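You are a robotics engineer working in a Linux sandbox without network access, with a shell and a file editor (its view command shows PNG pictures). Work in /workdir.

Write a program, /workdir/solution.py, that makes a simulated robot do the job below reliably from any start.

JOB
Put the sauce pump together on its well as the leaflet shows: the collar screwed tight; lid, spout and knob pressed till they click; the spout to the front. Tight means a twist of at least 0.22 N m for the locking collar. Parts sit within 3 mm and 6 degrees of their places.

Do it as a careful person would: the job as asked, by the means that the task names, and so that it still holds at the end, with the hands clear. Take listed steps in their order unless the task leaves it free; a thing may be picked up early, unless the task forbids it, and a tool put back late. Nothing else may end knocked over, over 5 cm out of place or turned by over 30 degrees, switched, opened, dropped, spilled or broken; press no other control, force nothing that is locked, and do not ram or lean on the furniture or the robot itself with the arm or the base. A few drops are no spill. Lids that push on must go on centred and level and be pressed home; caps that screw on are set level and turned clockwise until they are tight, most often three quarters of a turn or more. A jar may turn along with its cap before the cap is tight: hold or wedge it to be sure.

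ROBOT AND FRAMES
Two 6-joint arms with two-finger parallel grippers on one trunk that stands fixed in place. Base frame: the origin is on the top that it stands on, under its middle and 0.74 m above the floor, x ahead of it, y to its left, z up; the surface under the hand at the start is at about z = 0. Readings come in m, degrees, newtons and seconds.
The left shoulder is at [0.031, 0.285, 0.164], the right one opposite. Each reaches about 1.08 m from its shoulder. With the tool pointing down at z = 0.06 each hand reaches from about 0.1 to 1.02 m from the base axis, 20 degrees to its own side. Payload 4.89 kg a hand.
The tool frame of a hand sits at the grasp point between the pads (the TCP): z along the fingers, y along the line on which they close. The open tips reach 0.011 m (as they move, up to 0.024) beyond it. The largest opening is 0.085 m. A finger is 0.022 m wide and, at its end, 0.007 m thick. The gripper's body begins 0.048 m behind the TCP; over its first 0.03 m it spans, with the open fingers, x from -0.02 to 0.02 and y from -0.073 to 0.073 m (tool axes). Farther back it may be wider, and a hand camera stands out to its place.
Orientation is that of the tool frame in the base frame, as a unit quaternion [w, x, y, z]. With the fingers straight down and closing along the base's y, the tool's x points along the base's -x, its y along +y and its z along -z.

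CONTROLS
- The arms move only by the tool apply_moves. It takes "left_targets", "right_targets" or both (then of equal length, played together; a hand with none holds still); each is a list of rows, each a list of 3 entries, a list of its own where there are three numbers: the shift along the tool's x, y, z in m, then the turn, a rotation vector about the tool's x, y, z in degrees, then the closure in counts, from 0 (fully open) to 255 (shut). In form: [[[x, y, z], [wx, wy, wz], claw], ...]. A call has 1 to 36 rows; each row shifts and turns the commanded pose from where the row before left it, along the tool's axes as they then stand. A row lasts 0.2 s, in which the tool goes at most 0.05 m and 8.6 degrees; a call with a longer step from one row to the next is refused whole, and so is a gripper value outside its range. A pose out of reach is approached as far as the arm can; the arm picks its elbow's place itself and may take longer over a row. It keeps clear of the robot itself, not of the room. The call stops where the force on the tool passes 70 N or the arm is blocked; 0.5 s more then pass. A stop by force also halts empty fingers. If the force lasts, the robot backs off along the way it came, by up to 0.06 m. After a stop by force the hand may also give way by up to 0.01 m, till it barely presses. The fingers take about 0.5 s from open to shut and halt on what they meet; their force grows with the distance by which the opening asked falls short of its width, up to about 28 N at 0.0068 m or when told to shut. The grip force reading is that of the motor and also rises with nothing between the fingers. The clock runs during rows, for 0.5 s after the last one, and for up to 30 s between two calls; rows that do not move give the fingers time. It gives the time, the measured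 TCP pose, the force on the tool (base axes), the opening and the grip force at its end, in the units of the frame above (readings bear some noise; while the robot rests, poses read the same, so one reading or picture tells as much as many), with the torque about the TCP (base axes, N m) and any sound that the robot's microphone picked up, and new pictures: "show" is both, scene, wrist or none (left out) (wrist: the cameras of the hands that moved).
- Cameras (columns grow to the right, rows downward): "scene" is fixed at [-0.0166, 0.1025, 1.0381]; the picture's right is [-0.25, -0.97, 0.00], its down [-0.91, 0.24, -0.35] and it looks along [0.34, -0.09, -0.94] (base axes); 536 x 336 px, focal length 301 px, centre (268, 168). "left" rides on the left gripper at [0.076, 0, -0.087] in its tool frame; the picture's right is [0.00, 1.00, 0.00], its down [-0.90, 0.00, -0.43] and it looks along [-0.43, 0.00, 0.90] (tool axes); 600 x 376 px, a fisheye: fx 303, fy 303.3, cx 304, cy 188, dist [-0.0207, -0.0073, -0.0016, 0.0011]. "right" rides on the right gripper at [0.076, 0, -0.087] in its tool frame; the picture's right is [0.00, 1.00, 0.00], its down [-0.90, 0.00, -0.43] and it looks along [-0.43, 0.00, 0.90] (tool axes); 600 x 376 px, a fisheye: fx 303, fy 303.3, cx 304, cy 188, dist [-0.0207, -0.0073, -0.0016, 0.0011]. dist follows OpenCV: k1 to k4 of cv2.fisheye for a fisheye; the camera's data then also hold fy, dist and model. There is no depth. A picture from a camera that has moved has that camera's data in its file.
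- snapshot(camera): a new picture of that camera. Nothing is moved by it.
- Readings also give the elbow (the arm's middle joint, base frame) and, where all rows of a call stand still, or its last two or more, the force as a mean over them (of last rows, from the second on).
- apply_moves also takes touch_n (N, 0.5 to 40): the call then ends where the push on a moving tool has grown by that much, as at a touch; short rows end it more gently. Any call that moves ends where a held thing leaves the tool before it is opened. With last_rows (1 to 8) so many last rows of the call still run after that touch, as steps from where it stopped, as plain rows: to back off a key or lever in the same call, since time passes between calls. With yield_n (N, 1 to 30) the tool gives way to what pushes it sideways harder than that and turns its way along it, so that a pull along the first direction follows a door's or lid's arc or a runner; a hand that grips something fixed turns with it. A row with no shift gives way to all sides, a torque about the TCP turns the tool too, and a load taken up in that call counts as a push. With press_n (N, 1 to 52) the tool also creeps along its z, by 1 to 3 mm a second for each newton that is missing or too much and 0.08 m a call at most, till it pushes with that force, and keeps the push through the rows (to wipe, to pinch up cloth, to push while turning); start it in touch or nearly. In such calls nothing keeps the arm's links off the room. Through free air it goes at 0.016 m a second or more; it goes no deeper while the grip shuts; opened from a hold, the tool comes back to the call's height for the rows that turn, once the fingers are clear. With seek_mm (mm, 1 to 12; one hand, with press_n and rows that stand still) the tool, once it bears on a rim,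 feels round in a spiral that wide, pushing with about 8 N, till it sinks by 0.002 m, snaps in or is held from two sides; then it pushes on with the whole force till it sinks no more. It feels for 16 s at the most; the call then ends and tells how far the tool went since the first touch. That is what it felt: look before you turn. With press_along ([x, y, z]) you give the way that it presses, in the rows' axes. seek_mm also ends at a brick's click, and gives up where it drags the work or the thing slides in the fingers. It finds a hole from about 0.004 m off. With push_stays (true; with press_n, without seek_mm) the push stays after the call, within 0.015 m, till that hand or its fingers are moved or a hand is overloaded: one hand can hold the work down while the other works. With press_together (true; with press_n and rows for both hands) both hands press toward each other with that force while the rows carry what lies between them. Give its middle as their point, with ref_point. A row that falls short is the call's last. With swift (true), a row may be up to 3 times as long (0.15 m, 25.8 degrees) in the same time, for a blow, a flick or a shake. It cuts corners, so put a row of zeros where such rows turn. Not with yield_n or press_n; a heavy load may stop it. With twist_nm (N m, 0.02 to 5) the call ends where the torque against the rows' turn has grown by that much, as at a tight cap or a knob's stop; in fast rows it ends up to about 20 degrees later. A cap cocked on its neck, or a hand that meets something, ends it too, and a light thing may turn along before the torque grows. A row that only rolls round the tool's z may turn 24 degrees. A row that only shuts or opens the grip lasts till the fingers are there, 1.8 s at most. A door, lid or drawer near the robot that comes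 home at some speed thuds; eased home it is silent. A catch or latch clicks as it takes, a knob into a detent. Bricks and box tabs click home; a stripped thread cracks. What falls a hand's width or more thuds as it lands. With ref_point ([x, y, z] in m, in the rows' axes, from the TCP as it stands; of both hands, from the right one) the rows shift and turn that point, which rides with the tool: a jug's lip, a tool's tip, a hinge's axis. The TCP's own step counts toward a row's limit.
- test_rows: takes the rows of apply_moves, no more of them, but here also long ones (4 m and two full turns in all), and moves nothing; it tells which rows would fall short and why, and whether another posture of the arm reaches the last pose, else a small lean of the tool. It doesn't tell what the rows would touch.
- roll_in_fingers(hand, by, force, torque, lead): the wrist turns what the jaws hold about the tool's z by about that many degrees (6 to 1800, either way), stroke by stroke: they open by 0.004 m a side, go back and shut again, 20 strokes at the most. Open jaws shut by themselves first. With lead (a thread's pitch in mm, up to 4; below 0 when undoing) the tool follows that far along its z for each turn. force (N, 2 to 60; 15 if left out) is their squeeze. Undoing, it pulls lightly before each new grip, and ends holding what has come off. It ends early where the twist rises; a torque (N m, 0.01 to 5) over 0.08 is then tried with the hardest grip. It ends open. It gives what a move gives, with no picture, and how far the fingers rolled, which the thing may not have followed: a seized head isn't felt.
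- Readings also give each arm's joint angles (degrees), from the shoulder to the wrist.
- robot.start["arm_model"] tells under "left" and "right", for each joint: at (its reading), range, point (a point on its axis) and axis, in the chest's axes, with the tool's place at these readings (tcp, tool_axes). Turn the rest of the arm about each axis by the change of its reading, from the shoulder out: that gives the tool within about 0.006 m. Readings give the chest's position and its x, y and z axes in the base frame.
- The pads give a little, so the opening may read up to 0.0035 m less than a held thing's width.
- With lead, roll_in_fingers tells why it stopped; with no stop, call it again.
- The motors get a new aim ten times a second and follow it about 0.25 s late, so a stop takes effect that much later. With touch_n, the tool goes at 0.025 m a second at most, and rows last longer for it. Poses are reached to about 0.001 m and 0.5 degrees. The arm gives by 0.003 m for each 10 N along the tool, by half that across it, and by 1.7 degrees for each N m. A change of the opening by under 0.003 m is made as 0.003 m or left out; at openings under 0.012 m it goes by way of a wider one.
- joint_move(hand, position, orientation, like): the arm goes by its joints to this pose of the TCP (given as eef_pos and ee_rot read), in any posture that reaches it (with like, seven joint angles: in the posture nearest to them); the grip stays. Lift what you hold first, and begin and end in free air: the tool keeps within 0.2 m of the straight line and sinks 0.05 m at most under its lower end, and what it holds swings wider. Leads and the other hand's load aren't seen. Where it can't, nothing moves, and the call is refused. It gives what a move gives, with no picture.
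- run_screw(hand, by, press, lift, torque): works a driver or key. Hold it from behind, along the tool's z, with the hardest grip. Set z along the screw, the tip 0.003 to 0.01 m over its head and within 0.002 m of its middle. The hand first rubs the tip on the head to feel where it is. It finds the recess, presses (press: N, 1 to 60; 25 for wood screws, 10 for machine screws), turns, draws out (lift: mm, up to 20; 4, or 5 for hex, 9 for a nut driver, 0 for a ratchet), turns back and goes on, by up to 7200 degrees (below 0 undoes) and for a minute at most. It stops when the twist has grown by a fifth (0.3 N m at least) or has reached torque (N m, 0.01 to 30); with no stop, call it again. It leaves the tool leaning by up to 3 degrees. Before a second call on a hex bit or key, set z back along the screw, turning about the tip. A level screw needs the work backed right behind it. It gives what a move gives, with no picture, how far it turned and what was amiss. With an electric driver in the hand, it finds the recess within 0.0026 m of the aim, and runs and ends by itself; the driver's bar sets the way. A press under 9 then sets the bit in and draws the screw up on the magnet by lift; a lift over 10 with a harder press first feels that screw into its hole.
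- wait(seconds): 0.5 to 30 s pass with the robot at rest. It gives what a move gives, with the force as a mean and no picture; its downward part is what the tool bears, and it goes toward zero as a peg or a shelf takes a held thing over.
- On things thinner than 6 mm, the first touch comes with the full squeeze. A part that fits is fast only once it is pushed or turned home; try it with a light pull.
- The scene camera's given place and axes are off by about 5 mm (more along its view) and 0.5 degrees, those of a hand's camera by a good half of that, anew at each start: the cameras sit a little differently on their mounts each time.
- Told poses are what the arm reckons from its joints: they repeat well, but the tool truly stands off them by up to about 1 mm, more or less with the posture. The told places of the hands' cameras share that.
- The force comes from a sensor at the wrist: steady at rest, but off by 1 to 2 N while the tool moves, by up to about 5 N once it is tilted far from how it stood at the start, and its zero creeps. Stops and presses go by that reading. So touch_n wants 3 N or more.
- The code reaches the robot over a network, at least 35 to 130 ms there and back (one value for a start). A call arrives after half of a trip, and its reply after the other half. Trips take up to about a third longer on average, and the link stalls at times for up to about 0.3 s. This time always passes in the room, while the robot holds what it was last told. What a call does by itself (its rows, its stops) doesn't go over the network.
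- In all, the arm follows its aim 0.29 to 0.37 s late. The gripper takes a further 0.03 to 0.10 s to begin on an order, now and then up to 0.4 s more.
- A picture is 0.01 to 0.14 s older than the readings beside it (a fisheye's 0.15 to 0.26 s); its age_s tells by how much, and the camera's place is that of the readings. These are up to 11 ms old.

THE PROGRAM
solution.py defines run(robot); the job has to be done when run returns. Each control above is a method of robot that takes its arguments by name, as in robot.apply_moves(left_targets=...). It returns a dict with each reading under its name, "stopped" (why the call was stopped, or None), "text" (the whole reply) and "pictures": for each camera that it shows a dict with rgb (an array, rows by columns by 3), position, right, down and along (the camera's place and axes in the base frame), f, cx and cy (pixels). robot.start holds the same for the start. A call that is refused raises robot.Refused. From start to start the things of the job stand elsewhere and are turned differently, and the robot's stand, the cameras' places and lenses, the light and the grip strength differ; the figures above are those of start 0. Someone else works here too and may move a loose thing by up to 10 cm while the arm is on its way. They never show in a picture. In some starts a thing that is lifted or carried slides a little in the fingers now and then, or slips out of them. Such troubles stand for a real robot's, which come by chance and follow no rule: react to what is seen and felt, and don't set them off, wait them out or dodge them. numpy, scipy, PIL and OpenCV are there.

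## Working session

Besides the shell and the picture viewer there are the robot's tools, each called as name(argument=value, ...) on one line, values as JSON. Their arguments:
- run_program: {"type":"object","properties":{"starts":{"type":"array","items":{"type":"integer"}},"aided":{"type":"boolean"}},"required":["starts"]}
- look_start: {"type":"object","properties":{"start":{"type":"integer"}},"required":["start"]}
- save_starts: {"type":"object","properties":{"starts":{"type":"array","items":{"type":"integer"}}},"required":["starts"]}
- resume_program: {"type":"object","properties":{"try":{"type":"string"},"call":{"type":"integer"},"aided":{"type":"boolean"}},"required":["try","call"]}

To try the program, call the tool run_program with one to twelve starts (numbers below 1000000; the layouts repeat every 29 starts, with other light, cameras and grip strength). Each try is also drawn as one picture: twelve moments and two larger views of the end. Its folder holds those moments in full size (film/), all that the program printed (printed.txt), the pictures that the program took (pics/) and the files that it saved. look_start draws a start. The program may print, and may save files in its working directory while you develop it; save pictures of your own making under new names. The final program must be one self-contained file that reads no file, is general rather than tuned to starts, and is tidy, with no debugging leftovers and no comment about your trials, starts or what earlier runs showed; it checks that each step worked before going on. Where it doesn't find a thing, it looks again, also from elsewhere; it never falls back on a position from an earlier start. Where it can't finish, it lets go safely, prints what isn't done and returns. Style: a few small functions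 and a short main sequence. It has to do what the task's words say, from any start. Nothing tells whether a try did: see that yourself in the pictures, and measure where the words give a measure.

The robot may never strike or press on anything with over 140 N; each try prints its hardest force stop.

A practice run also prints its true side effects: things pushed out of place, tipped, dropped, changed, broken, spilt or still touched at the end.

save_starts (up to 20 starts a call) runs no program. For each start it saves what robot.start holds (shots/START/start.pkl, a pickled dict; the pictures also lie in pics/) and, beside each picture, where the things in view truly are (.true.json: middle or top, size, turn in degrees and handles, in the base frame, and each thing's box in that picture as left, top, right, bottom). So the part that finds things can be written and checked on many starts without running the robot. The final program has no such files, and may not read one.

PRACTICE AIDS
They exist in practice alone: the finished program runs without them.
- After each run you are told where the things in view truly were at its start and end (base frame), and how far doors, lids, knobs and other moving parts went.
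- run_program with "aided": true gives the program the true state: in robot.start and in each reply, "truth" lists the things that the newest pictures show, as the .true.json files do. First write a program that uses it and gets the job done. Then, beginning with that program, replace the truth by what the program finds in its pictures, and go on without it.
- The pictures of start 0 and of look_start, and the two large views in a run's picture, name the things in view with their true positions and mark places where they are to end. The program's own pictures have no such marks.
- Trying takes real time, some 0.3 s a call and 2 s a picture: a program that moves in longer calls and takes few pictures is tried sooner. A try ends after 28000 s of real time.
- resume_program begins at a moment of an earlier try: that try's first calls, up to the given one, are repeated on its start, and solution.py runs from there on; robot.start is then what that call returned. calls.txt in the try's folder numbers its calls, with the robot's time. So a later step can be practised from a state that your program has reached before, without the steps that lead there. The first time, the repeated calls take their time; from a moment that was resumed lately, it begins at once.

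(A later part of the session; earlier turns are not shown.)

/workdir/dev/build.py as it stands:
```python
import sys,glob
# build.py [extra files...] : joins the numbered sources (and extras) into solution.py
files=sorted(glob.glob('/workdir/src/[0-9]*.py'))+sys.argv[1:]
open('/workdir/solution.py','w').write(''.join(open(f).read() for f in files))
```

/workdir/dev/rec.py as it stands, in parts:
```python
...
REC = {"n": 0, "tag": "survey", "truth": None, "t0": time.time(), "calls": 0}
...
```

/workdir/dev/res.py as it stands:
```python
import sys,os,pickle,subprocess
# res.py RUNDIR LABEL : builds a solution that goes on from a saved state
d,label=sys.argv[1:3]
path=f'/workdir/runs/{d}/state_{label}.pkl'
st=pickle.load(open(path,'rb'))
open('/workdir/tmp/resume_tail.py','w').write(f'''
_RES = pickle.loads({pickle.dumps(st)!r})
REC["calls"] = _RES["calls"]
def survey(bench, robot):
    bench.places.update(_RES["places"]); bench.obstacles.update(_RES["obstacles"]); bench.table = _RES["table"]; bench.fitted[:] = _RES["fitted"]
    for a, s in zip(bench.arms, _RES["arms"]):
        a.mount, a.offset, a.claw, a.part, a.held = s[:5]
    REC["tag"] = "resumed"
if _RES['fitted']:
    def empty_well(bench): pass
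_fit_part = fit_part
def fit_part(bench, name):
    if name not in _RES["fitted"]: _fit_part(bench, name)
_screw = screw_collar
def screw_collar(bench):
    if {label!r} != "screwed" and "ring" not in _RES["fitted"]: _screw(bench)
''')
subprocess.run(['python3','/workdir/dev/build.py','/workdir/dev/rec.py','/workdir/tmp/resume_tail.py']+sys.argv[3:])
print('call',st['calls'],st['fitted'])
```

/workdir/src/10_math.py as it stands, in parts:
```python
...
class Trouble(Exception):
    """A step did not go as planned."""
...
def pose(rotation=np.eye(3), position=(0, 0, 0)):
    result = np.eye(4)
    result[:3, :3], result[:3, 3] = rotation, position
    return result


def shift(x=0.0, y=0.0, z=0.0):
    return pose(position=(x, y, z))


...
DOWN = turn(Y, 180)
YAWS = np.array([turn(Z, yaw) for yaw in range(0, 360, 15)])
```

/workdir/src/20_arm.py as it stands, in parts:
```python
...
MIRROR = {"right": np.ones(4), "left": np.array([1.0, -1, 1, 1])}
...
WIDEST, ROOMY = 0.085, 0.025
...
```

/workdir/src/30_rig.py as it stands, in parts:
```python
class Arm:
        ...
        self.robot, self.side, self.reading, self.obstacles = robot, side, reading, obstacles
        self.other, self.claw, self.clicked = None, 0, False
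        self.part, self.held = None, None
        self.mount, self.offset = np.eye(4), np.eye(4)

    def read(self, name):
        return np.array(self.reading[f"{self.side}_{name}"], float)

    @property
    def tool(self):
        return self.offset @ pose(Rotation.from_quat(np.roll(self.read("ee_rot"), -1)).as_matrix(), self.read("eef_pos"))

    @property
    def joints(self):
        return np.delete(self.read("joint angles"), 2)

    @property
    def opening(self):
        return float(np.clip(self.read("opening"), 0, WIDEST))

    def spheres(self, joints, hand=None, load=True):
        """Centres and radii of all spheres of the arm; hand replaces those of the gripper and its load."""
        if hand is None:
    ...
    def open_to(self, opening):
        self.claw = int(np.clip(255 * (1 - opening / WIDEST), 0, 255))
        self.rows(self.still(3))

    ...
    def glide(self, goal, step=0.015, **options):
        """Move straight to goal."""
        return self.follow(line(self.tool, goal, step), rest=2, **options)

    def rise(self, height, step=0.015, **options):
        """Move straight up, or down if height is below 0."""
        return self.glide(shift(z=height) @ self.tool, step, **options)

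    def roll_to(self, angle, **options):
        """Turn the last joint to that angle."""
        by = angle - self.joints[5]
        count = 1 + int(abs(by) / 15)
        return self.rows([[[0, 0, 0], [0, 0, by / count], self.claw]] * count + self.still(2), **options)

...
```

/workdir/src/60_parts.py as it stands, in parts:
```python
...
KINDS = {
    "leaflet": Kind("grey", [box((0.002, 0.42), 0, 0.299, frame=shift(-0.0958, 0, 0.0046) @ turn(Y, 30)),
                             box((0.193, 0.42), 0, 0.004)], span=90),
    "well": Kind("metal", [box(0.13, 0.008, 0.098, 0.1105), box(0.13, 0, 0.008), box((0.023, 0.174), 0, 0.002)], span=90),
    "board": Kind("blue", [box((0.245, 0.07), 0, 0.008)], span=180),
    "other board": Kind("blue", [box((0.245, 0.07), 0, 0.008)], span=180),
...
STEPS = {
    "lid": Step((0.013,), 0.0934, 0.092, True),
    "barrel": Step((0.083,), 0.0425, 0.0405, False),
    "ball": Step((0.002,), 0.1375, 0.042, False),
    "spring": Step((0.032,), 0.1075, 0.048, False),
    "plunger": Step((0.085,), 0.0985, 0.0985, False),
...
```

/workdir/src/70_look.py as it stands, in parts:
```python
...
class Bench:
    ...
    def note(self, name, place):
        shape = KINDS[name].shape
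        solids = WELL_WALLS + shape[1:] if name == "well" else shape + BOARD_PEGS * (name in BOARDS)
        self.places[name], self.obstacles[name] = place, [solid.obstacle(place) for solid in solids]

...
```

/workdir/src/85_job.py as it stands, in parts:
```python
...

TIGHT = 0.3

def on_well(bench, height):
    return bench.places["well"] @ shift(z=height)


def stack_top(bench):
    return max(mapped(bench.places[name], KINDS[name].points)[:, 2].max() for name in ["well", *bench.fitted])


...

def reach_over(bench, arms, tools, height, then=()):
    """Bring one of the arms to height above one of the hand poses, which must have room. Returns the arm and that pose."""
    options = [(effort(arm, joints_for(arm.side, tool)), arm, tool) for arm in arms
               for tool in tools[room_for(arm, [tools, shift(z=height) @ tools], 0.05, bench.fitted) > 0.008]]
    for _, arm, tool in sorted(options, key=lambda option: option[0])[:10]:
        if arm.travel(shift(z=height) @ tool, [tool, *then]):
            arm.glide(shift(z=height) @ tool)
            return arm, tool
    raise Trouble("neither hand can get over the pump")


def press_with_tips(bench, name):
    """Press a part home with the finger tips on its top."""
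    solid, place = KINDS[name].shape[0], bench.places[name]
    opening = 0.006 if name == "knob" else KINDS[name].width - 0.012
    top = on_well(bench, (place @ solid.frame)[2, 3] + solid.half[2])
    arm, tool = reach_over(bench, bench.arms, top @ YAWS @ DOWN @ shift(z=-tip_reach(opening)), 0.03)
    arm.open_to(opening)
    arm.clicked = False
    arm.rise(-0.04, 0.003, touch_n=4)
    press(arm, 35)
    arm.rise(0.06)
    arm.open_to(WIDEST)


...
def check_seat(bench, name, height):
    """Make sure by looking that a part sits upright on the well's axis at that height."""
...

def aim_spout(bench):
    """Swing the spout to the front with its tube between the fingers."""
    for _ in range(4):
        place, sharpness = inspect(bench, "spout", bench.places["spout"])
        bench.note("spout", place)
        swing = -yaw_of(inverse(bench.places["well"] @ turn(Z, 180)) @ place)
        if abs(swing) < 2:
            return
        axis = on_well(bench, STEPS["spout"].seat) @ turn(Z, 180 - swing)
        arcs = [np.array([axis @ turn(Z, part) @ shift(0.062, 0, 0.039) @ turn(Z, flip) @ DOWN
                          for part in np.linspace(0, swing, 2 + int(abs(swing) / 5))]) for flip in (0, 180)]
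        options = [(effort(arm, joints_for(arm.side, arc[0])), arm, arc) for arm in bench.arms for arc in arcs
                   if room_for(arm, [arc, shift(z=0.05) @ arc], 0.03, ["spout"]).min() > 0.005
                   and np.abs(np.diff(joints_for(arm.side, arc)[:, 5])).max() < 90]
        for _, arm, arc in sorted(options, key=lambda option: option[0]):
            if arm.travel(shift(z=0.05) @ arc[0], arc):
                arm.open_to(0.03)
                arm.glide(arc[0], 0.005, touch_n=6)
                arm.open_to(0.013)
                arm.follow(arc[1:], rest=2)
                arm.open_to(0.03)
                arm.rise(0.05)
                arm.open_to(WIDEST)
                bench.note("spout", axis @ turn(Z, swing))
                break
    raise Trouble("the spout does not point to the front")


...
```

```bash
cd /workdir && grep -v "  view" runs/029_start0/log.txt | cut -c1-260 | head -90
```

```text
    1 > screw_collar screw
    5   #192 l {'left_': 10} c 0 tcp [394.8 190.9 366.6] F [ 0.6 -1.  -0.5] Tz 0.01 o 84.7 q6 -119.7 | 
    7   #193 r {'right': 9} c 0 tcp [308.1   0.1 225.7] F [ 1.  -0.2  0. ] Tz -0.01 o 85.0 q6 -1.1 | 
    8   #194 r {'right': 3} c 0 tcp [308.1   0.1 225.7] F [ 0.9  0.1 -0.1] Tz 0.0 o 85.0 q6 -1.1 | 
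    9   #195 r {'right': 3} c 64 tcp [308.1   0.2 225.7] F [1. 0. 0.] Tz 0.0 o 64.4 q6 -1.1 | 
   13   #196 r {'right': 16, 'touch': 6} c 64 tcp [308.2   0.6 155.5] F [ 0.9 -0.3  0.5] Tz 0.03 o 64.4 q6 -1.6 | 
   16   #197 r {'right': 12} c 64 tcp [308.1   0.8 155.3] F [0.9 0.4 0.1] Tz 0.02 o 64.4 q6 -149.5 | 
   20   #198 r {'right': 3} c 255 tcp [308.3   0.4 155.5] F [ 0.8 -0.1  0.4] Tz -0.02 o 52.8 q6 -149.8 | 
   44   #199 r {'right': 22, 'twist': 0.3, 'press': 4} c 255 tcp [308.1   0.6 154.4] F [ 0.4 -1.2  6.6] Tz 0.11 o 52.8 q6 149.9 | 
   49   #200 r {'right': 3} c 64 tcp [308.1   0.6 154.8] F [1.2 0.3 2. ] Tz 0.02 o 64.1 q6 150.0 | 
   52   #201 r {'right': 3} c 64 tcp [308.1  -0.3 154.8] F [0.8 0.5 3. ] Tz 0.02 o 64.1 q6 150.0 | 
   67   #202 r {'right': 23} c 64 tcp [308.6  -0.1 154.6] F [ 1.3 -0.3  3.8] Tz 0.0 o 64.1 q6 -150.5 | 
   70   #203 r {'right': 3} c 255 tcp [308.6   0.1 154.9] F [1.5 3.1 3.1] Tz -0.03 o 52.8 q6 -150.7 | 
   93   #204 r {'right': 23, 'twist': 0.3} c 255 tcp [308.    0.4 154.5] F [-1.   3.6  3.8] Tz 0.1 o 52.8 q6 150.1 | 
   97   #205 r {'right': 3} c 64 tcp [308.    0.5 155. ] F [ 0.7 -0.1  1.8] Tz 0.0 o 64.1 q6 150.2 | 
  100   #206 r {'right': 3} c 64 tcp [309.   -0.5 155.1] F [1.4 0.6 3.2] Tz 0.01 o 64.1 q6 150.0 | 
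  110   #207 r {'right': 23} c 64 tcp [308.7  -0.4 155. ] F [ 1.2 -0.1  0.1] Tz 0.01 o 64.1 q6 -149.6 | 
  115   #208 r {'right': 3} c 255 tcp [308.3   0.2 155.2] F [1.8 3.7 1.8] Tz -0.02 o 52.8 q6 -149.5 | 
  140   #209 r {'right': 22, 'twist': 0.3} c 255 tcp [308.2   0.5 154.2] F [-1.   4.2  0.2] Tz 0.12 o 52.8 q6 149.9 | 
  147   #210 r {'right': 3} c 64 tcp [308.2   0.5 154.7] F [ 1.2 -0.1  1.6] Tz 0.01 o 64.1 q6 150.0 | 
  152   #211 r {'right': 3} c 64 tcp [308.7  -0.7 155. ] F [0.6 0.5 0.7] Tz 0.01 o 64.1 q6 149.9 | 
  159   #212 r {'right': 22} c 64 tcp [308.4  -0.9 155. ] F [ 0.5 -0.4 -0.1] Tz 0.01 o 64.1 q6 -150.1 | 
  163   #213 r {'right': 3} c 255 tcp [308.2   0.1 155.6] F [-1.2  3.9  0.1] Tz 0.01 o 52.8 q6 -150.1 | 
  180   #214 r {'right': 23, 'twist': 0.3} c 255 tcp [307.6  -0.1 154.8] F [ 0.7 -0.3  0.7] Tz -0.22 o 52.8 q6 38.8 | stopped in row 14 (right hand): the torque grew by the amount asked; the commanded pose is now the measured one
  184   #215 r {'right': 3} c 255 tcp [307.6  -0.  154.8] F [ 1.1 -0.3  0.3] Tz 0.31 o 52.8 q6 40.6 | 
  187   #216 r {'right': 3} c 255 tcp [307.5  -0.  154.8] F [ 0.8 -0.2  0.2] Tz 0.33 o 52.8 q6 43.6 | 
  190   #217 r {'right': 3} c 255 tcp [307.5  -0.  154.8] F [ 1.2 -0.5  0.5] Tz 0.27 o 52.5 q6 46.7 | 
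  194   #218 r {'right': 3} c 255 tcp [307.5  -0.  154.8] F [ 1.1 -0.1  0.1] Tz 0.14 o 51.9 q6 50.1 | 
  198   #219 r {'right': 3} c 255 tcp [307.5  -0.  154.9] F [ 0.6 -1.4  2.1] Tz 0.13 o 51.6 q6 53.0 | 
  202   #220 r {'right': 3} c 255 tcp [307.4   0.1 154.9] F [ 0.8 -0.5 -0.1] Tz 0.44 o 51.3 q6 55.4 | 
  206   #221 r {'right': 3} c 255 tcp [307.3   0.1 154.9] F [ 0.8 -0.7  0.3] Tz 0.56 o 51.3 q6 58.2 | 
  210   #222 r {'right': 3} c 255 tcp [307.2   0.2 154.9] F [ 0.4 -0.6 -0.1] Tz 0.7 o 51.6 q6 61.2 | 
  212   #223 r {'right': 3} c 64 tcp [307.2   0.2 154.9] F [ 0.7 -0.5 -0.3] Tz 0.01 o 63.5 q6 62.2 | 
  214   #224 r {'right': 3} c 64 tcp [308.1  -0.1 154.8] F [ 0.7 -0.2  0.6] Tz 0.02 o 63.5 q6 62.1 | 
  217   #225 r {'right': 17} c 64 tcp [308.3   0.2 155.8] F [ 0.8 -0.6  0.4] Tz 0.0 o 63.5 q6 -150.0 | 
  221   #226 r {'right': 3} c 255 tcp [308.4   0.2 156. ] F [ 0.6 -0.9  3.1] Tz -0.01 o 51.3 q6 -150.0 | 
  224   #227 r {'right': 23, 'twist': 0.3} c 255 tcp [308.3   0.2 155.8] F [0.6 0.4 0.2] Tz -0.32 o 51.3 q6 -149.5 | stopped in row 2 (right hand): the torque grew by the amount asked; the commanded pose is now the measured one
  228   #228 r {'right': 3} c 255 tcp [308.3   0.2 155.8] F [ 1.2 -0.3 -0.1] Tz 0.75 o 51.6 q6 -148.2 | 
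  232   #229 r {'right': 3} c 255 tcp [308.2   0.1 155.7] F [ 1.2 -0.3  0. ] Tz 0.77 o 51.9 q6 -145.1 | 
  235   #230 r {'right': 3} c 255 tcp [308.1   0.1 155.7] F [ 0.8 -0.6  0.3] Tz 0.63 o 52.5 q6 -142.0 | 
  239   #231 r {'right': 3} c 255 tcp [308.1   0.1 155.6] F [ 0.9 -0.8  0.4] Tz 0.6 o 52.8 q6 -138.9 | 
  242   #232 r {'right': 3} c 255 tcp [308.    0.1 155.6] F [ 0.9 -0.4  0. ] Tz 0.53 o 52.8 q6 -135.7 | 
  246   #233 r {'right': 3} c 255 tcp [308.    0.1 155.6] F [ 0.3 -0.3  0.4] Tz 0.45 o 52.8 q6 -132.6 | 
  249   #234 r {'right': 3} c 255 tcp [307.9   0.1 155.6] F [ 0.7 -0.4  0.4] Tz 0.38 o 52.8 q6 -129.4 | 
  251   #235 r {'right': 3} c 255 tcp [307.9   0.1 155.7] F [ 0.8 -0.1  0.6] Tz 0.3 o 52.5 q6 -126.2 | 
  253   #236 r {'right': 3} c 64 tcp [307.9   0.1 155.6] F [ 1.  -0.1  0.2] Tz 0.01 o 63.2 q6 -125.7 | 
  254   #237 r {'right': 3} c 64 tcp [308.8  -0.1 155.6] F [ 1.2 -0.2  0.1] Tz 0.01 o 63.2 q6 -125.8 | 
  256   #238 r {'right': 4} c 64 tcp [308.8  -0.  156. ] F [ 0.7 -0.1 -0.1] Tz 0.01 o 63.5 q6 -149.9 | 
  260   #239 r {'right': 3} c 255 tcp [308.6   0.2 156.7] F [0.4 0.9 0.2] Tz 0.16 o 51.3 q6 -149.9 | 
  263   #240 r {'right': 22, 'twist': 0.3} c 255 tcp [308.6   0.1 156.6] F [ 0.5 -0.6  0.8] Tz -0.1 o 51.6 q6 -147.5 | stopped in row 2 (right hand): the torque grew by the amount asked; the commanded pose is now the measured one
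  267   #241 r {'right': 3} c 255 tcp [308.5   0.1 156.7] F [ 0.6 -0.8  0.2] Tz 0.9 o 51.6 q6 -146.6 | 
  270   #242 r {'right': 3} c 255 tcp [308.5  -0.  156.6] F [ 1.3 -1.3  0.1] Tz 0.84 o 51.9 q6 -143.6 | 
  273   #243 r {'right': 3} c 255 tcp [308.4  -0.  156.6] F [ 0.9 -1.1  0. ] Tz 0.62 o 52.5 q6 -140.0 | 
  276   #244 r {'right': 3} c 255 tcp [308.4  -0.  156.5] F [ 1.  -0.8  0.1] Tz 0.55 o 52.8 q6 -136.9 | 
  280   #245 r {'right': 3} c 255 tcp [308.3  -0.1 156.5] F [ 0.7 -0.9 -0.2] Tz 0.52 o 52.8 q6 -133.9 | 
  284   #246 r {'right': 3} c 255 tcp [308.2  -0.1 156.5] F [ 0.6 -0.8  0.2] Tz 0.42 o 52.8 q6 -130.7 | 
  287   #247 r {'right': 3} c 255 tcp [308.1  -0.1 156.6] F [ 0.3 -0.2  0.2] Tz 0.37 o 52.8 q6 -127.6 | 
  290   #248 r {'right': 3} c 255 tcp [308.1  -0.1 156.6] F [ 0.9 -0.5  0.3] Tz 0.27 o 52.5 q6 -124.4 | 
  293   #249 r {'right': 3} c 64 tcp [308.1  -0.1 156.6] F [0.6 0.  0.2] Tz 0.01 o 64.4 q6 -123.9 | 
  294   #250 r {'right': 3} c 64 tcp [308.3   1.  155.4] F [ 0.7 -0.2 -0.1] Tz 0.02 o 64.4 q6 -123.9 | 
  296   #251 r {'right': 4} c 64 tcp [308.2   1.  155.4] F [ 0.6 -0.2  0.4] Tz 0.0 o 64.4 q6 -149.8 | 
  299   #252 r {'right': 3} c 255 tcp [308.9   0.3 155.5] F [ 0.  -0.1  0.3] Tz -0.25 o 51.6 q6 -149.8 | 
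  302   #253 r {'right': 22, 'twist': 0.3} c 255 tcp [308.9   0.2 155.6] F [ 0.4 -0.3  1. ] Tz -0.5 o 51.3 q6 -147.5 | stopped in row 2 (right hand): the torque grew by the amount asked; the commanded pose is now the measured one
  305   #254 r {'right': 3} c 255 tcp [308.8   0.2 155.7] F [ 0.8 -1.   0.1] Tz 0.7 o 51.3 q6 -146.7 | 
  308   #255 r {'right': 3} c 255 tcp [308.8   0.2 155.6] F [ 1.3 -0.6  0.6] Tz 0.81 o 51.9 q6 -143.9 | 
  311   #256 r {'right': 3} c 255 tcp [308.7   0.1 155.5] F [ 0.9 -1.2  0.7] Tz 0.7 o 52.5 q6 -140.6 | 
  314   #257 r {'right': 3} c 255 tcp [308.7   0.1 155.5] F [ 0.8 -1.1  0.2] Tz 0.59 o 52.8 q6 -137.4 | 
  317   #258 r {'right': 3} c 255 tcp [308.6  -0.  155.5] F [ 0.5 -0.6  0.3] Tz 0.52 o 52.8 q6 -134.2 | 
  321   #259 r {'right': 3} c 255 tcp [308.6  -0.  155.5] F [ 0.5 -1.   0.1] Tz 0.47 o 52.8 q6 -131.4 | 
  324   #260 r {'right': 3} c 255 tcp [308.5  -0.  155.5] F [0.5 0.1 0.2] Tz 0.41 o 52.8 q6 -128.1 | 
  327   #261 r {'right': 3} c 255 tcp [308.5  -0.1 155.5] F [ 0.7 -0.3  0.8] Tz 0.29 o 52.5 q6 -125.0 | 
  329   #262 r {'right': 3} c 64 tcp [308.4  -0.1 155.5] F [0.7 0.3 0.1] Tz 0.01 o 63.5 q6 -124.5 | 
  331   #263 r {'right': 3} c 64 tcp [308.5  -0.1 155.5] F [0.8 0.3 0.3] Tz 0.01 o 63.5 q6 -124.5 | 
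  333   #264 r {'right': 8} c 64 tcp [308.2   0.8 230.8] F [ 1.  -0.2  0.3] Tz 0.0 o 63.5 q6 -124.4 | 
  334   #265 r {'right': 3} c 0 tcp [308.2   0.8 230.7] F [ 1.1 -0.1  0.2] Tz 0.0 o 85.0 q6 -124.4 | 
  334 > inspect on_collar
  338   #266 r {'right': 10} c 0 tcp [329.5 -21.2 221.1] F [ 1.4 -1.2  0.7] Tz 0.0 o 85.0 q6 -119.2 | 
  347   #268 l {'left_': 27} c 0 tcp [286.8  21.4 221.4] F [-1.4  0.7  1.9] Tz 0.08 o 84.7 q6 -1.8 | 
  349 best_fit 2 [308.3   0.1 115. ] t0.0 y-0 -> [307.9  -0.4 114.2] t1.0 y-1 0.54 ['TRUE [308.   0. 127.] t0 y-170.0 foot 0.115']
  349 TROUBLE screw_collar the collar is not tight
  349 > screw_collar screw
  353   #270 r {'right': 11} c 0 tcp [ 393.3 -191.9  366.3] F [ 1.  -0.4 -0.2] Tz 0.01 o 85.0 q6 -119.4 | 
  355   #271 l {'left_': 9} c 0 tcp [308.6  -0.6 225.6] F [ 0.6 -1.1  0.3] Tz 0.0 o 84.7 q6 -1.7 | 
  356   #272 l {'left_': 3} c 0 tcp [309.    0.3 225.7] F [ 0.9 -0.7  0. ] Tz 0.01 o 84.7 q6 -1.8 | 
  358   #273 l {'left_': 3} c 64 tcp [309.1   0.2 225.7] F [ 1.2 -0.5 -0.4] Tz 0.01 o 64.1 q6 -1.9 | 
  362   #274 l {'left_': 16, 'touch': 6} c 64 tcp [308.2   0.2 155.6] F [ 0.4 -1.   0.3] Tz 0.03 o 64.1 q6 -2.0 | 
  365   #275 l {'left_': 12} c 64 tcp [308.1   0.1 155.4] F [ 0.3 -0.8  0.8] Tz 0.01 o 64.1 q6 145.8 | 
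  368   #276 l {'left_': 3} c 255 tcp [307.8   0.  155.5] F [-3.4 -0.1  1.2] Tz -0.11 o 51.6 q6 146.0 | 
  371   #277 l {'left_': 3, 'twist': 0.3, 'press': 4} c 255 tcp [308.   -0.2 155.6] F [ 0.2 -0.8  0.6] Tz -0.48 o 51.3 q6 143.5 | stopped in row 3 (left hand): the torque grew by the amount asked; the commanded pose is now the measured one
  374   #278 l {'left_': 3} c 255 tcp [308.   -0.1 155.6] F [-0.1 -1.   0.2] Tz 0.69 o 51.3 q6 142.9 | 
```

```bash
cd /workdir && python3 - <<'EOF'
def sub(f, a, b, n=1):
    s=open(f).read(); assert s.count(a)>=1, (f,a); open(f,'w').write(s.replace(a,b) if n==0 else s.replace(a,b,n))
sub('src/30_rig.py','''    @property
    def opening(self):''','''    @property
    def roll(self):
        """The angle of the last joint about the tool's z."""
        return self.joints[5] * MIRROR[self.side][1]

    @property
    def opening(self):''')
sub('src/30_rig.py','''        """Turn the last joint to that angle."""
        by = angle - self.joints[5]
''','''        by = angle - self.roll
''')
s=open('src/85_job.py').read()
a=s.index('def screw_collar'); b=s.index('def aim_spout')
s=s[:a]+'''def turn_collar(arm, **options):
    """Grip the collar, turn it clockwise as far as the wrist goes or until it is tight, and let go. Returns the last twist."""
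    width = KINDS["collar"].width
    arm.roll_to(-155)
    slack = arm.read("torque")[2]
    arm.open_to(0)
    if abs(arm.opening - width) > 0.005:
        raise Trouble("the collar is not between the fingers")
    if arm.roll_to(140, twist_nm=0.3, **options)["stopped"]:
        for _ in range(8):
            arm.roll_to(arm.roll + 3)
            if arm.read("torque")[2] - slack > TIGHT:
                break
    twist = arm.read("torque")[2] - slack
    arm.open_to(width + 0.012)
    return twist


def screw_collar(bench):
    """Screw the collar down, stroke by stroke, with the palm just over the plunger's rod."""
    tools = on_well(bench, stack_top(bench) - 0.0475) @ YAWS @ DOWN
    arm, tool = reach_over(bench, tools, 0.07, then=tools[::3])
    arm.open_to(KINDS["collar"].width + 0.012)
    arm.glide(tool, 0.005, touch_n=6)
    twist = turn_collar(arm, press_n=4)
    for _ in range(7):
        if twist < TIGHT:
            arm.glide(pose(arm.tool[:3, :3], tool[:3, 3]))
            twist = turn_collar(arm)
    arm.rise(0.075)
    arm.open_to(WIDEST)
    if twist < TIGHT:
        raise Trouble("the collar does not get tight")
    bench.note("collar", on_well(bench, STEPS["collar"].seat))
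    check_seat(bench, "collar", STEPS["collar"].seat)


'''+s[b:]
s=s.replace('TIGHT = 0.3','TIGHT = 0.42').replace('def reach_over(bench, arms, tools','def reach_over(bench, tools').replace('arm, tool) for arm in arms\n','arm, tool) for arm in bench.arms\n').replace('reach_over(bench, bench.arms, top','reach_over(bench, top')
open('src/85_job.py','w').write(s)
s=open('dev/res.py').read()
s=s.replace('''    REC["tag"] = "resumed"''','''    for n in bench.fitted:
        p = bench.places[n]; h = STEPS[n].brought if n == "collar" and {label!r} == "collar" else STEPS[n].seat
        bench.note(n, shift(*(on_well(bench, h)[:3, 3] - p[:3, 3])) @ p)
    REC["tag"] = "resumed"''')
open('dev/res.py','w').write(s)
EOF
python3 dev/res.py 027_start0 collar
```

```text
call 191 ['lid', 'barrel', 'ball', 'spring', 'plunger', 'collar']
```

resume_program(try="027_start0", call=191, aided=true)

```text
start 0: the program ran to its end; ended at 1264 s after 300 calls; force stops 0; side effects: none; picture: runs/030_start0/film.png
truly, at the start (base frame, m): pump barrel middle [0.37, 0.299, 0.048], turned 31.0 degrees; pump spring middle [0.366, 0.1, 0.025], turned -179.0 degrees; pump plunger middle [0.136, 0.312, 0.061], turned -58.0 degrees; portion ring middle [0.133, -0.072, 0.008], turned -16.0 degrees; well lid middle [0.394, -0.158, 0.017], turned 53.0 degrees; locking collar middle [0.164, 0.016, 0.013], turned -168.0 degrees; spout head middle [0.329, -0.295, 0.01], turned 76.0 degrees; pump knob middle [0.371, -0.424, 0.013], turned 164.0 degrees; leaflet middle [0.604, -0.02, 0.133], turned -88.0 degrees
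truly, at the end (base frame, m): pump plunger middle [0.308, 0.001, 0.151], turned 9.0 degrees; portion ring middle [0.308, 0.001, 0.147], turned -92.0 degrees; well lid middle [0.309, 0.001, 0.109], turned 90.0 degrees; locking collar middle [0.309, 0.001, 0.127], turned -167.0 degrees; spout head middle [0.263, -0.001, 0.206], turned -87.0 degrees; pump knob middle [0.303, 0.002, 0.236], turned -152.0 degrees; leaflet middle [0.604, -0.02, 0.133], turned -88.0 degrees; drying board middle [0.184, 0.236, 0.012], turned -58.0 degrees; drying board middle [0.253, -0.26, 0.011], turned -90.0 degrees
T#326 the knob does not go in
T#380 the knob does not go in
The pump is put together.
```

```bash
cd /workdir && grep -v "  view" runs/030_start0/log.txt | cut -c1-230 | sed -n '30,190p'
```

```text
  203 > inspect on_collar
  208   #220 r {'right': 10} c 0 tcp [281.7  15.9 221.5] F [-0.3  0.6  0. ] Tz -0.01 o 85.0 q6 96.4 | 
  214   #222 r {'right': 10} c 0 tcp [134.2 -23.7 366.2] F [0.6 0.1 0.2] Tz 0.0 o 85.0 q6 96.3 | 
  218   #223 l {'left_': 11} c 0 tcp [329.4  22.  220.6] F [-0.3  0.8 -2. ] Tz 0.1 o 84.7 q6 -119.4 | 
  220 best_fit 2 [308.3   0.1 115. ] t0.0 y-0 -> [307.7  -0.3 114.3] t1.7 y-1 0.57 ['TRUE [308.   0. 127.] t0 y-168.0 foot 0.115']
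  220 STATE screwed call 224
  220 > fit_part ring
  220 > locate see_ring
  225   #225 r {'right': 12} c 0 tcp [155.2 -92.8  81.5] F [0.6 0.1 0.3] Tz 0.01 o 85.0 q6 95.1 | 
  236   #227 r {'right': 32} c 0 tcp [133.3 -74.7  86.2] F [ 1.2 -0.4  0.4] Tz 0.07 o 85.0 q6 -64.5 | 
  238 search ring 2 0.75 [133.2 -72.1   7.2] t0.0 y-1 TRUE [133. -72.   8.] t0 y-16.0 foot 0.0
  239 plan ring ('right', 'hand tilt', 0, 'held', '[ 0.   0.  26.1] t180.0 y-60', 0.016)
  244   #229 r {'right': 8} c 0 tcp [132.7 -72.1  81.1] F [ 0.7 -0.4  0.1] Tz 0.01 o 85.0 q6 -63.8 | 
  245 still_there True TRUE [133. -72.   8.] t0 y-16.0 foot 0.0
  248   #231 r {'right': 3} c 130 tcp [132.7 -72.1  81.1] F [ 0.6 -0.1 -0.2] Tz 0.02 o 42.0 q6 -63.8 | 
  250   #232 r {'right': 3} c 130 tcp [133.5 -72.4  81. ] F [ 0.5 -0.3 -0.4] Tz 0.02 o 42.0 q6 -63.6 | 
  254   #233 r {'right': 14, 'touch': 6} c 130 tcp [133.8 -71.9  25.4] F [ 0.6 -0.4  0.1] Tz 0.02 o 42.0 q6 -63.6 | 
  256   #234 r {'right': 3} c 255 tcp [133.7 -71.9  25.4] F [ 0.6 -0.5  0.3] Tz 0.02 o 26.1 q6 -63.6 | 
  260   #235 r {'right': 8} c 255 tcp [133.5 -72.1  80.8] F [ 0.3  0.1 -0.7] Tz 0.0 o 26.1 q6 -63.6 | 
  265   #236 l {'left_': 11} c 0 tcp [393.2 192.1 366.8] F [ 0.5 -0.4 -0.3] Tz 0.0 o 84.7 q6 -119.5 | 
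  271   #237 r {'right': 12} c 255 tcp [309.7  -0.9 243. ] F [0.2 0.1 0. ] Tz 0.01 o 26.1 q6 -61.3 | 
  271 > measure_held held_ring
  282   #239 l {'left_': 21} c 0 tcp [293.   59.8 301.4] F [-2.1  0.3  0.8] Tz 0.24 o 84.7 q6 -49.5 | 
  284 best_fit 2 [309.5  -0.9 216.9] t0.5 y-16 -> [309.2  -0.1 216.3] t1.1 y-16 0.58 ['TRUE [309.  -1. 225.] t1 y-31.0 foot 0.217']
  288   #241 l {'left_': 10} c 0 tcp [187.3 246.8 355.9] F [-0.2 -0.4  0.1] Tz 0.0 o 84.7 q6 -49.3 | 
  291   #242 r {'right': 3} c 255 tcp [308.3  -0.4 243.9] F [ 0.2 -0.4  0.4] Tz 0.01 o 26.1 q6 -60.6 | 
  293   #243 r {'right': 3} c 255 tcp [308.2  -0.5 244.4] F [ 0.9 -0.7  0.6] Tz 0.0 o 26.1 q6 -61.0 | 
  302   #244 r {'right': 22, 'touch': 6} c 255 tcp [308.4  -0.1 166.2] F [0.4 0.  0.4] Tz 0.03 o 26.1 q6 -60.9 | 
  302 lower True -0.5
  304   #245 r {'right': 3} c 142 tcp [308.4  -0.1 166.2] F [ 0.4 -0.2  0.5] Tz 0.03 o 38.0 q6 -60.9 | 
  306   #246 r {'right': 8} c 142 tcp [308.    1.4 246. ] F [0.8 0.5 0.3] Tz -0.01 o 38.0 q6 -60.8 | 
  308   #247 r {'right': 3} c 0 tcp [307.9   1.5 245.9] F [0.9 0.5 0.4] Tz -0.01 o 84.7 q6 -60.8 | 
  308 > inspect on_ring
  313   #248 r {'right': 12} c 0 tcp [322.4 -13.9 229.1] F [ 1.5 -1.3  1. ] Tz 0.0 o 84.7 q6 -118.3 | 
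  322   #250 r {'right': 26} c 0 tcp [294.3 -13.5 228.8] F [-0.3  0.6 -0.6] Tz -0.08 o 84.7 q6 -1.8 | 
  325 best_fit 2 [308.5   0.4 140. ] t0.2 y-15 -> [309.2   0.8 139.2] t3.4 y-15 0.45 ['TRUE [308.   0. 147.] t0 y-31.0 foot 0.14']
  325 STATE ring call 251
  325 > fit_part spout
  325 > locate see_spout
  330   #252 r {'right': 15} c 0 tcp [ 352.9 -297.5  111. ] F [0.5 0.  0.4] Tz 0.03 o 84.7 q6 -2.6 | 
  339   #254 r {'right': 24} c 0 tcp [ 329.6 -275.1  110.5] F [ 0.6 -0.5  0.7] Tz 0.02 o 84.7 q6 112.6 | 
  343 search spout 2 0.62 [ 330.5 -295.7    8.8] t90.0 y74 TRUE [ 329. -295.   10.] t90 y76.0 foot -0.01
  343 plan spout ('right', 'hand tilt', 46, 'held', '[ 3.6 -0.  25.6] t135.0 y101', 0.016)
  352   #256 r {'right': 33} c 0 tcp [ 316.9 -338.8   83.8] F [ 2.6 -2.3  1.7] Tz -0.09 o 84.7 q6 -7.9 | 
  353 still_there True TRUE [ 329. -295.   10.] t90 y76.0 foot -0.01
  355   #258 r {'right': 3} c 123 tcp [ 316.9 -338.8   83.9] F [ 2.4 -2.4  1.6] Tz -0.11 o 43.5 q6 -7.9 | 
  356   #259 r {'right': 3} c 123 tcp [ 317.7 -339.2   83. ] F [ 2.1 -1.9  1.3] Tz -0.07 o 43.5 q6 -7.4 | 
  359   #260 r {'right': 13, 'touch': 6} c 123 tcp [ 317.  -339.    28.8] F [ 2.  -1.6  0.7] Tz -0.05 o 43.5 q6 -7.9 | 
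  361   #261 r {'right': 3} c 255 tcp [ 317.  -339.    28.9] F [ 2.1 -1.5  1.3] Tz -0.05 o 28.1 q6 -7.9 | 
  364   #262 r {'right': 8} c 255 tcp [ 316.6 -338.8   83.8] F [ 2.3 -1.8  0.3] Tz -0.08 o 28.1 q6 -7.9 | 
  376   #263 r {'right': 30} c 255 tcp [317.  -13.2 237.7] F [ 1.8 -1.4  0.6] Tz 0.09 o 28.1 q6 -104.8 | 
  376 > measure_held held_spout
  389   #265 l {'left_': 12} c 0 tcp [291.   65.8 304.6] F [-2.4  0.4  0.3] Tz 0.24 o 84.7 q6 -51.0 | 
  391 best_fit 2 [309.4   0.2 217. ] t0.2 y-166 -> [308.3   1.1 216.9] t3.1 y-166 0.42 ['TRUE [268. -11. 239.] t1 y-75.0 foot 0.216']
  395   #267 r {'right': 3} c 255 tcp [317.  -12.9 240.1] F [ 2.  -0.9  0.3] Tz 0.1 o 28.1 q6 -103.0 | 
  398   #268 r {'right': 3} c 255 tcp [316.9 -13.9 239.1] F [ 1.7 -1.2  0. ] Tz 0.07 o 28.1 q6 -103.5 | 
  404   #269 r {'right': 9, 'touch': 6} c 255 tcp [316.  -13.1 218.2] F [ 1.3 -1.  -0.5] Tz 0.03 o 28.1 q6 -103.3 | stopped in row 8 (right hand): the force on the tool changed by as much as was asked; the commanded pose now lies 
  456   #270 r {'right': 4, 'press': [0.66, -0.01, 0.75], 'seek_': 4} c 255 tcp [317.4 -11.5 213.2] F [ 1.4 -0.9  1.2] Tz 0.1 o 28.1 q6 -104.9 | the right tool went since the first touch: [0.0013, 0.0012, -0.0018] / stopped in row
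  460   #271 r {'right': 3, 'touch': 6} c 255 tcp [317.4 -11.5 213.7] F [ 1.7 -1.  -0.6] Tz 0.07 o 28.1 q6 -104.8 | 
  460 lower True -1.4
  464   #272 r {'right': 3} c 255 tcp [317.4 -11.5 213. ] F [ 1.3 -1.1  1.6] Tz 0.05 o 28.1 q6 -104.9 | 
  469   #273 r {'right': 3} c 255 tcp [317.6 -11.6 213. ] F [ 0.8 -1.7  6.6] Tz 0.03 o 28.1 q6 -105.0 | 
  475   #274 r {'right': 3} c 255 tcp [317.7 -11.6 212.9] F [-0.1 -1.8  9.3] Tz 0.05 o 28.1 q6 -105.2 | 
  481   #275 r {'right': 3} c 255 tcp [317.9 -11.6 212.5] F [-0.9 -2.  14.2] Tz 0.08 o 28.1 q6 -105.3 | 
  486   #276 r {'right': 3} c 255 tcp [317.8 -11.7 209.2] F [ 0.6 -1.9  8.8] Tz 0.13 o 28.1 q6 -105.2 | heard: snap
  493   #277 r {'right': 3} c 255 tcp [317.8 -11.7 208.7] F [ 0.3 -2.1 11.5] Tz 0.13 o 28.1 q6 -105.3 | 
  497   #278 r {'right': 3} c 135 tcp [317.8 -11.8 208.7] F [ 1.8 -1.2  0.7] Tz 0.08 o 40.0 q6 -105.3 | 
  499   #279 r {'right': 8} c 135 tcp [345.8 -57.  264.5] F [ 1.9 -1.6  0.5] Tz 0.04 o 40.0 q6 -113.8 | 
  501   #280 r {'right': 3} c 0 tcp [345.8 -57.  264.5] F [ 2.1 -1.6  0.6] Tz 0.05 o 85.0 q6 -113.8 | 
  501 > inspect on_spout
  503   #281 r {'right': 4} c 0 tcp [336.  -48.2 330.2] F [ 1.8 -1.7  0.1] Tz 0.04 o 85.0 q6 -108.0 | 
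  507   #283 l {'left_': 3} c 0 tcp [294.2  54.1 329.9] F [-1.9  0.   0.6] Tz 0.18 o 84.7 q6 -47.0 | 
  509 best_fit 2 [309.    1.6 188. ] t0.6 y-164 -> [305.7   0.8 186.6] t2.2 y-163 0.42 ['TRUE [265. -13. 208.] t3 y-73.0 foot 0.184']
  509 STATE spout call 284
  509 > fit_part knob
  509 > locate see_knob
  515   #285 r {'right': 18} c 0 tcp [ 373.1 -395.6   89.6] F [ 0.9 -0.2 -0.1] Tz 0.03 o 85.0 q6 -110.0 | 
  525   #287 r {'right': 32} c 0 tcp [ 370.8 -419.7   93.5] F [ 0.4  0.1 -0.3] Tz 0.03 o 85.0 q6 46.7 | 
  528 search knob 2 0.82 [ 371.  -424.1    9.6] t0.0 y-1 TRUE [ 371. -424.   13.] t0 y164.0 foot 0.0
  529 plan knob ('right', 'hand tilt', 0, 'held', '[ 0.  0. 31.] t180.0 y105', 0.016)
  533   #289 r {'right': 11} c 0 tcp [ 370.3 -422.9   84. ] F [ 0.4 -0.4  0. ] Tz 0.03 o 85.0 q6 49.4 | 
  535 still_there True TRUE [ 371. -424.   13.] t0 y164.0 foot 0.0
  537   #291 r {'right': 3} c 94 tcp [ 370.3 -423.    84. ] F [ 0.6 -0.5  0.4] Tz 0.02 o 53.9 q6 49.4 | 
  538   #292 r {'right': 3} c 94 tcp [ 371.1 -424.5   83. ] F [0.3 0.  0.4] Tz 0.03 o 53.9 q6 49.3 | 
  542   #293 r {'right': 13, 'touch': 6} c 94 tcp [ 370.6 -424.3   29.5] F [ 0.6 -0.1  0.3] Tz 0.02 o 53.9 q6 49.3 | 
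  544   #294 r {'right': 3} c 255 tcp [ 370.6 -424.3   29.6] F [0.8 0.1 0.5] Tz 0.02 o 37.7 q6 49.3 | 
  547   #295 r {'right': 8} c 255 tcp [ 371.2 -424.3   84.8] F [ 0.8 -0.5 -0.5] Tz -0.01 o 37.7 q6 49.4 | 
  551   #296 l {'left_': 9} c 0 tcp [186.8 246.3 356.6] F [ 0.7 -0.4 -0.1] Tz 0.0 o 84.7 q6 -47.0 | 
  557   #297 r {'right': 19} c 255 tcp [308.3   0.3 276.5] F [ 1.1 -0.4 -0.6] Tz 0.01 o 37.7 q6 44.0 | 
  557 > measure_held held_knob
  570   #299 l {'left_': 31} c 0 tcp [375.9  19.5 333.3] F [ 0.9  1.3 -3.1] Tz 0.12 o 84.7 q6 -150.9 | 
  572 best_fit 2 [308.5   0.4 245.5] t0.4 y74 -> [307.2  -0.1 245.7] t2.8 y74 0.56 ['TRUE [308.   0. 260.] t1 y-121.0 foot 0.247']
  574   #301 r {'right': 3} c 255 tcp [308.3   0.2 276.3] F [ 1.  -0.3  0.1] Tz 0.02 o 37.7 q6 44.7 | 
  576   #302 r {'right': 3} c 255 tcp [308.3   0.2 276.3] F [ 0.7 -0.3  0.1] Tz 0.02 o 37.7 q6 44.6 | 
  580   #303 r {'right': 8, 'touch': 6} c 255 tcp [308.2   0.7 260.7] F [ 0.5 -0.6  1.2] Tz 0.02 o 37.7 q6 44.7 | stopped in row 6 (right hand): the force on the tool changed by as much as was asked; the commanded pose now lies on
  649   #304 r {'right': 4, 'press': [0.05, -0.0, 1.0], 'seek_': 4} c 255 tcp [308.   -0.  260.7] F [1.1 0.  6.3] Tz 0.01 o 37.7 q6 45.4 | the right tool went since the first touch: [-0.0005, -0.0012, 0.0]
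  653   #305 r {'right': 4, 'touch': 6} c 255 tcp [307.7   0.3 260.6] F [0.5 0.1 0.4] Tz 0.01 o 37.7 q6 45.4 | stopped in row 3 (right hand): the force on the tool changed by as much as was asked; the commanded pose now lies on th
  653 lower False 6.3
  656   #306 r {'right': 4} c 255 tcp [307.5  -0.  276.1] F [ 0.5 -0.3 -0.3] Tz 0.0 o 37.7 q6 45.4 | 
  657   #307 r {'right': 3} c 255 tcp [308.6   0.8 275.6] F [ 0.5 -0.5 -0.7] Tz 0.0 o 37.7 q6 44.7 | 
  657 > measure_held held_knob
  661   #309 l {'left_': 3} c 0 tcp [375.8  18.5 332. ] F [ 1.6  0.8 -2.7] Tz 0.05 o 84.7 q6 -151.2 | 
  663 best_fit 2 [308.8   0.5 244.8] t0.3 y75 -> [308.2   0.4 244.9] t3.2 y75 0.55 ['TRUE [309.   1. 259.] t1 y-120.0 foot 0.246']
  665   #311 r {'right': 3} c 255 tcp [306.5  -0.2 275.8] F [ 0.4  0.  -0.3] Tz 0.01 o 37.7 q6 45.8 | 
  667   #312 r {'right': 3} c 255 tcp [306.8   0.8 275.9] F [ 0.3  0.5 -0.4] Tz 0.0 o 37.7 q6 45.9 | 
  671   #313 r {'right': 8, 'touch': 6} c 255 tcp [307.6   1.1 260.9] F [0.7 0.3 1.1] Tz 0.01 o 37.7 q6 45.9 | stopped in row 7 (right hand): the force on the tool changed by as much as was asked; the commanded pose now lies on th
  747   #314 r {'right': 4, 'press': [0.11, -0.01, 0.99], 'seek_': 4} c 255 tcp [307.4   1.4 260.6] F [ 0.7 -0.5  9.2] Tz 0.02 o 37.7 q6 46.7 | the right tool went since the first touch: [-0.0004, 0.0001, -0.0002]
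  751   #315 r {'right': 4, 'touch': 6} c 255 tcp [307.3   2.  260.2] F [0.  0.  0.2] Tz 0.0 o 37.7 q6 46.4 | stopped in row 3 (right hand): the force on the tool changed by as much as was asked; the commanded pose now lies on the
  751 lower False 6.0
  754   #316 r {'right': 4} c 255 tcp [307.5   2.1 276. ] F [ 0.4  0.  -0.6] Tz 0.0 o 37.7 q6 46.4 | 
  756   #317 r {'right': 3} c 255 tcp [307.    0.2 276. ] F [ 0.2  0.2 -0.7] Tz 0.01 o 37.7 q6 45.6 | 
  756 > measure_held held_knob
  761   #319 l {'left_': 3} c 0 tcp [374.6  17.9 332.2] F [ 1.6  0.8 -2.4] Tz 0.06 o 84.7 q6 -151.1 | 
  763 best_fit 2 [308.2  -0.1 245.3] t0.3 y75 -> [307.5  -0.1 245.5] t3.7 y75 0.54 ['TRUE [309.   0. 260.] t2 y-120.0 foot 0.246']
  765   #321 r {'right': 3} c 255 tcp [305.5   0.4 275.7] F [ 0.3  0.7 -1. ] Tz -0.01 o 37.7 q6 47.5 | 
  767   #322 r {'right': 3} c 255 tcp [305.5   0.4 275.7] F [ 0.4  0.4 -0.5] Tz 0.01 o 37.7 q6 47.0 | 
  770   #323 r {'right': 8, 'touch': 6} c 255 tcp [306.7   0.7 260.2] F [-0.2  0.1  0.8] Tz 0.02 o 37.7 q6 46.9 | stopped in row 7 (right hand): the force on the tool changed by as much as was asked; the commanded pose now lies on
  842   #324 r {'right': 4, 'press': [0.17, -0.01, 0.99], 'seek_': 4} c 255 tcp [306.4   1.7 260.2] F [0.6 0.2 9.1] Tz 0.01 o 37.7 q6 47.9 | the right tool went since the first touch: [-0.0006, 0.0002, 0.0]
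  847   #325 r {'right': 4, 'touch': 6} c 255 tcp [307.    2.3 259.7] F [0.1 0.4 0.6] Tz 0.0 o 37.7 q6 47.6 | stopped in row 3 (right hand): the force on the tool changed by as much as was asked; the commanded pose now lies on the
  847 lower False 5.8
  850   #326 r {'right': 4} c 255 tcp [306.6   1.9 275.5] F [ 0.3 -0.1 -0.6] Tz -0.01 o 37.7 q6 47.6 | 
  850 TROUBLE fit_part the knob does not go in
  853   #327 r {'right': 5} c 255 tcp [306.7   2.1 315.2] F [ 0.2  0.3 -0.5] Tz -0.02 o 37.7 q6 47.6 | 
  858   #328 l {'left_': 12} c 0 tcp [509.3   6.  400.7] F [ 0.3 -1.   0.2] Tz -0.01 o 84.7 q6 -151.3 | 
  863   #329 r {'right': 15} c 255 tcp [398.1 319.9  71.1] F [-0.1  0.3  0.2] Tz 0.0 o 37.7 q6 42.8 | 
  863 > measure_held held_knob
  871   #331 l {'left_': 18} c 0 tcp [479.4 400.2 151.9] F [-1.   0.3 -2.4] Tz 0.12 o 84.7 q6 -165.3 | 
  873 best_fit 2 [400.5 320.2  40.7] t0.1 y90 -> [398.9 319.5  41.4] t6.3 y90 0.54 ['TRUE [401. 320.  56.] t2 y-105.0 foot 0.042']
  876   #333 l {'left_': 9} c 0 tcp [455.5 494.5 366.5] F [ 0.9 -0.7 -0.3] Tz 0.0 o 84.7 q6 -165.7 | 
  878   #334 r {'right': 3} c 255 tcp [396.5 318.6  69.7] F [ 0.   1.  -0.2] Tz -0.04 o 37.7 q6 43.3 | 
  879   #335 r {'right': 3} c 255 tcp [396.6 319.4  69.6] F [-0.5  0.5  0. ] Tz -0.01 o 37.7 q6 43.4 | 
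  884   #336 r {'right': 13, 'touch': 6} c 255 tcp [396.5 318.7  29. ] F [0.4 0.2 2.5] Tz 0.02 o 37.7 q6 43.3 | 
  884 lower True -0.5
  886   #337 r {'right': 3} c 106 tcp [396.9 319.2  28.5] F [-0.3  0.5 -0.1] Tz -0.01 o 49.9 q6 43.3 | 
  888   #338 r {'right': 8} c 106 tcp [376.3 311.6 105.4] F [ 0.   0.4 -0.8] Tz -0.02 o 49.9 q6 44.4 | 
  890   #339 r {'right': 3} c 0 tcp [376.3 311.6 105.4] F [-0.2  0.3 -0.8] Tz -0.02 o 84.7 q6 44.4 | 
  890 > fit_part knob
  890 > locate see_knob
  893   #340 r {'right': 9} c 0 tcp [430.1 320.6  89.5] F [ 0.4 -0.1  0.1] Tz 0.02 o 84.7 q6 54.1 | 
  903   #342 r {'right': 32} c 0 tcp [405.4 316.2  94.8] F [ 1.2 -0.9  1.6] Tz 0.0 o 84.7 q6 -102.7 | 
  906 search knob 2 0.82 [401.4 320.3   9.3] t0.0 y-1 TRUE [401. 320.  13.] t0 y-105.0 foot 0.0
  907 plan knob ('right', 'hand tilt', 0, 'held', '[ 0.  0. 36.] t180.0 y-15', 0.016)
  912   #344 r {'right': 12} c 0 tcp [401.  320.1  88.9] F [0.5 0.1 0.6] Tz 0.02 o 84.7 q6 -108.8 | 
  914 still_there True TRUE [401. 320.  13.] t0 y-105.0 foot 0.0
  916   #346 r {'right': 3} c 94 tcp [401.8 320.2  88.8] F [0.3 0.1 0.6] Tz 0.01 o 53.9 q6 -108.8 | 
  917   #347 r {'right': 3} c 94 tcp [400.7 320.4  87.8] F [ 0.3 -0.4  0.5] Tz 0.01 o 53.9 q6 -108.7 | 
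  920   #348 r {'right': 13, 'touch': 6} c 94 tcp [400.9 320.9  34.2] F [0.7 0.4 0.5] Tz 0.02 o 53.9 q6 -108.8 | 
  923   #349 r {'right': 3} c 255 tcp [400.9 321.   34.4] F [ 0.5 -0.1  0.9] Tz 0.02 o 37.7 q6 -108.8 | 
  926   #350 r {'right': 8} c 255 tcp [400.5 320.5  89. ] F [ 0.6 -0.2 -0.3] Tz 0.0 o 37.7 q6 -108.8 | 
  932   #351 r {'right': 17} c 255 tcp [306.6  -0.1 280.2] F [ 0.3  0.6 -0.1] Tz 0.01 o 37.7 q6 -105.9 | 
  932 > measure_held held_knob
  940   #353 l {'left_': 16} c 0 tcp [341.8  59.2 331.5] F [-0.9  1.  -2.3] Tz 0.17 o 84.7 q6 -116.0 | 
  942 best_fit 2 [306.7  -0.2 244.2] t0.1 y-15 -> [306.1  -0.2 241.9] t1.5 y-15 0.65 ['TRUE [307.   0. 259.] t0 y-120.0 foot 0.245']
  944   #355 r {'right': 3} c 255 tcp [309.6  -0.9 283.5] F [0.1 0.1 0. ] Tz 0.0 o 37.7 q6 -107.1 | 
  946   #356 r {'right': 3} c 255 tcp [308.6  -0.5 283.6] F [ 0.1  0.3 -0.1] Tz 0.01 o 37.7 q6 -106.8 | 
  950   #357 r {'right': 8, 'touch': 6} c 255 tcp [309.3  -0.3 265.7] F [0.7 0.3 2. ] Tz 0.02 o 37.7 q6 -106.9 | stopped in row 7 (right hand): the force on the tool changed by as much as was asked; the commanded pose now lies on 
 1020   #358 r {'right': 4, 'press': [0.02, 0.01, 1.0], 'seek_': 4} c 255 tcp [308.   -0.  265.7] F [ 1.4 -0.1  7.4] Tz 0.02 o 37.7 q6 -105.9 | the right tool went since the first touch: [-0.0013, 0.0, 0.0001]
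 1024   #359 r {'right': 4, 'touch': 6} c 255 tcp [308.7  -0.  265.7] F [ 0.5 -0.1  0.8] Tz 0.01 o 37.7 q6 -106.2 | stopped in row 3 (right hand): the force on the tool changed by as much as was asked; the commanded pose now lies 
 1024 lower False 3.8
 1026   #360 r {'right': 4} c 255 tcp [308.7   0.1 283.3] F [ 0.1  0.2 -0.1] Tz 0.0 o 37.7 q6 -106.2 | 
 1029   #361 r {'right': 3} c 255 tcp [309.7  -0.2 282.7] F [0.3 0.2 0. ] Tz 0.01 o 37.7 q6 -107.1 | 
```

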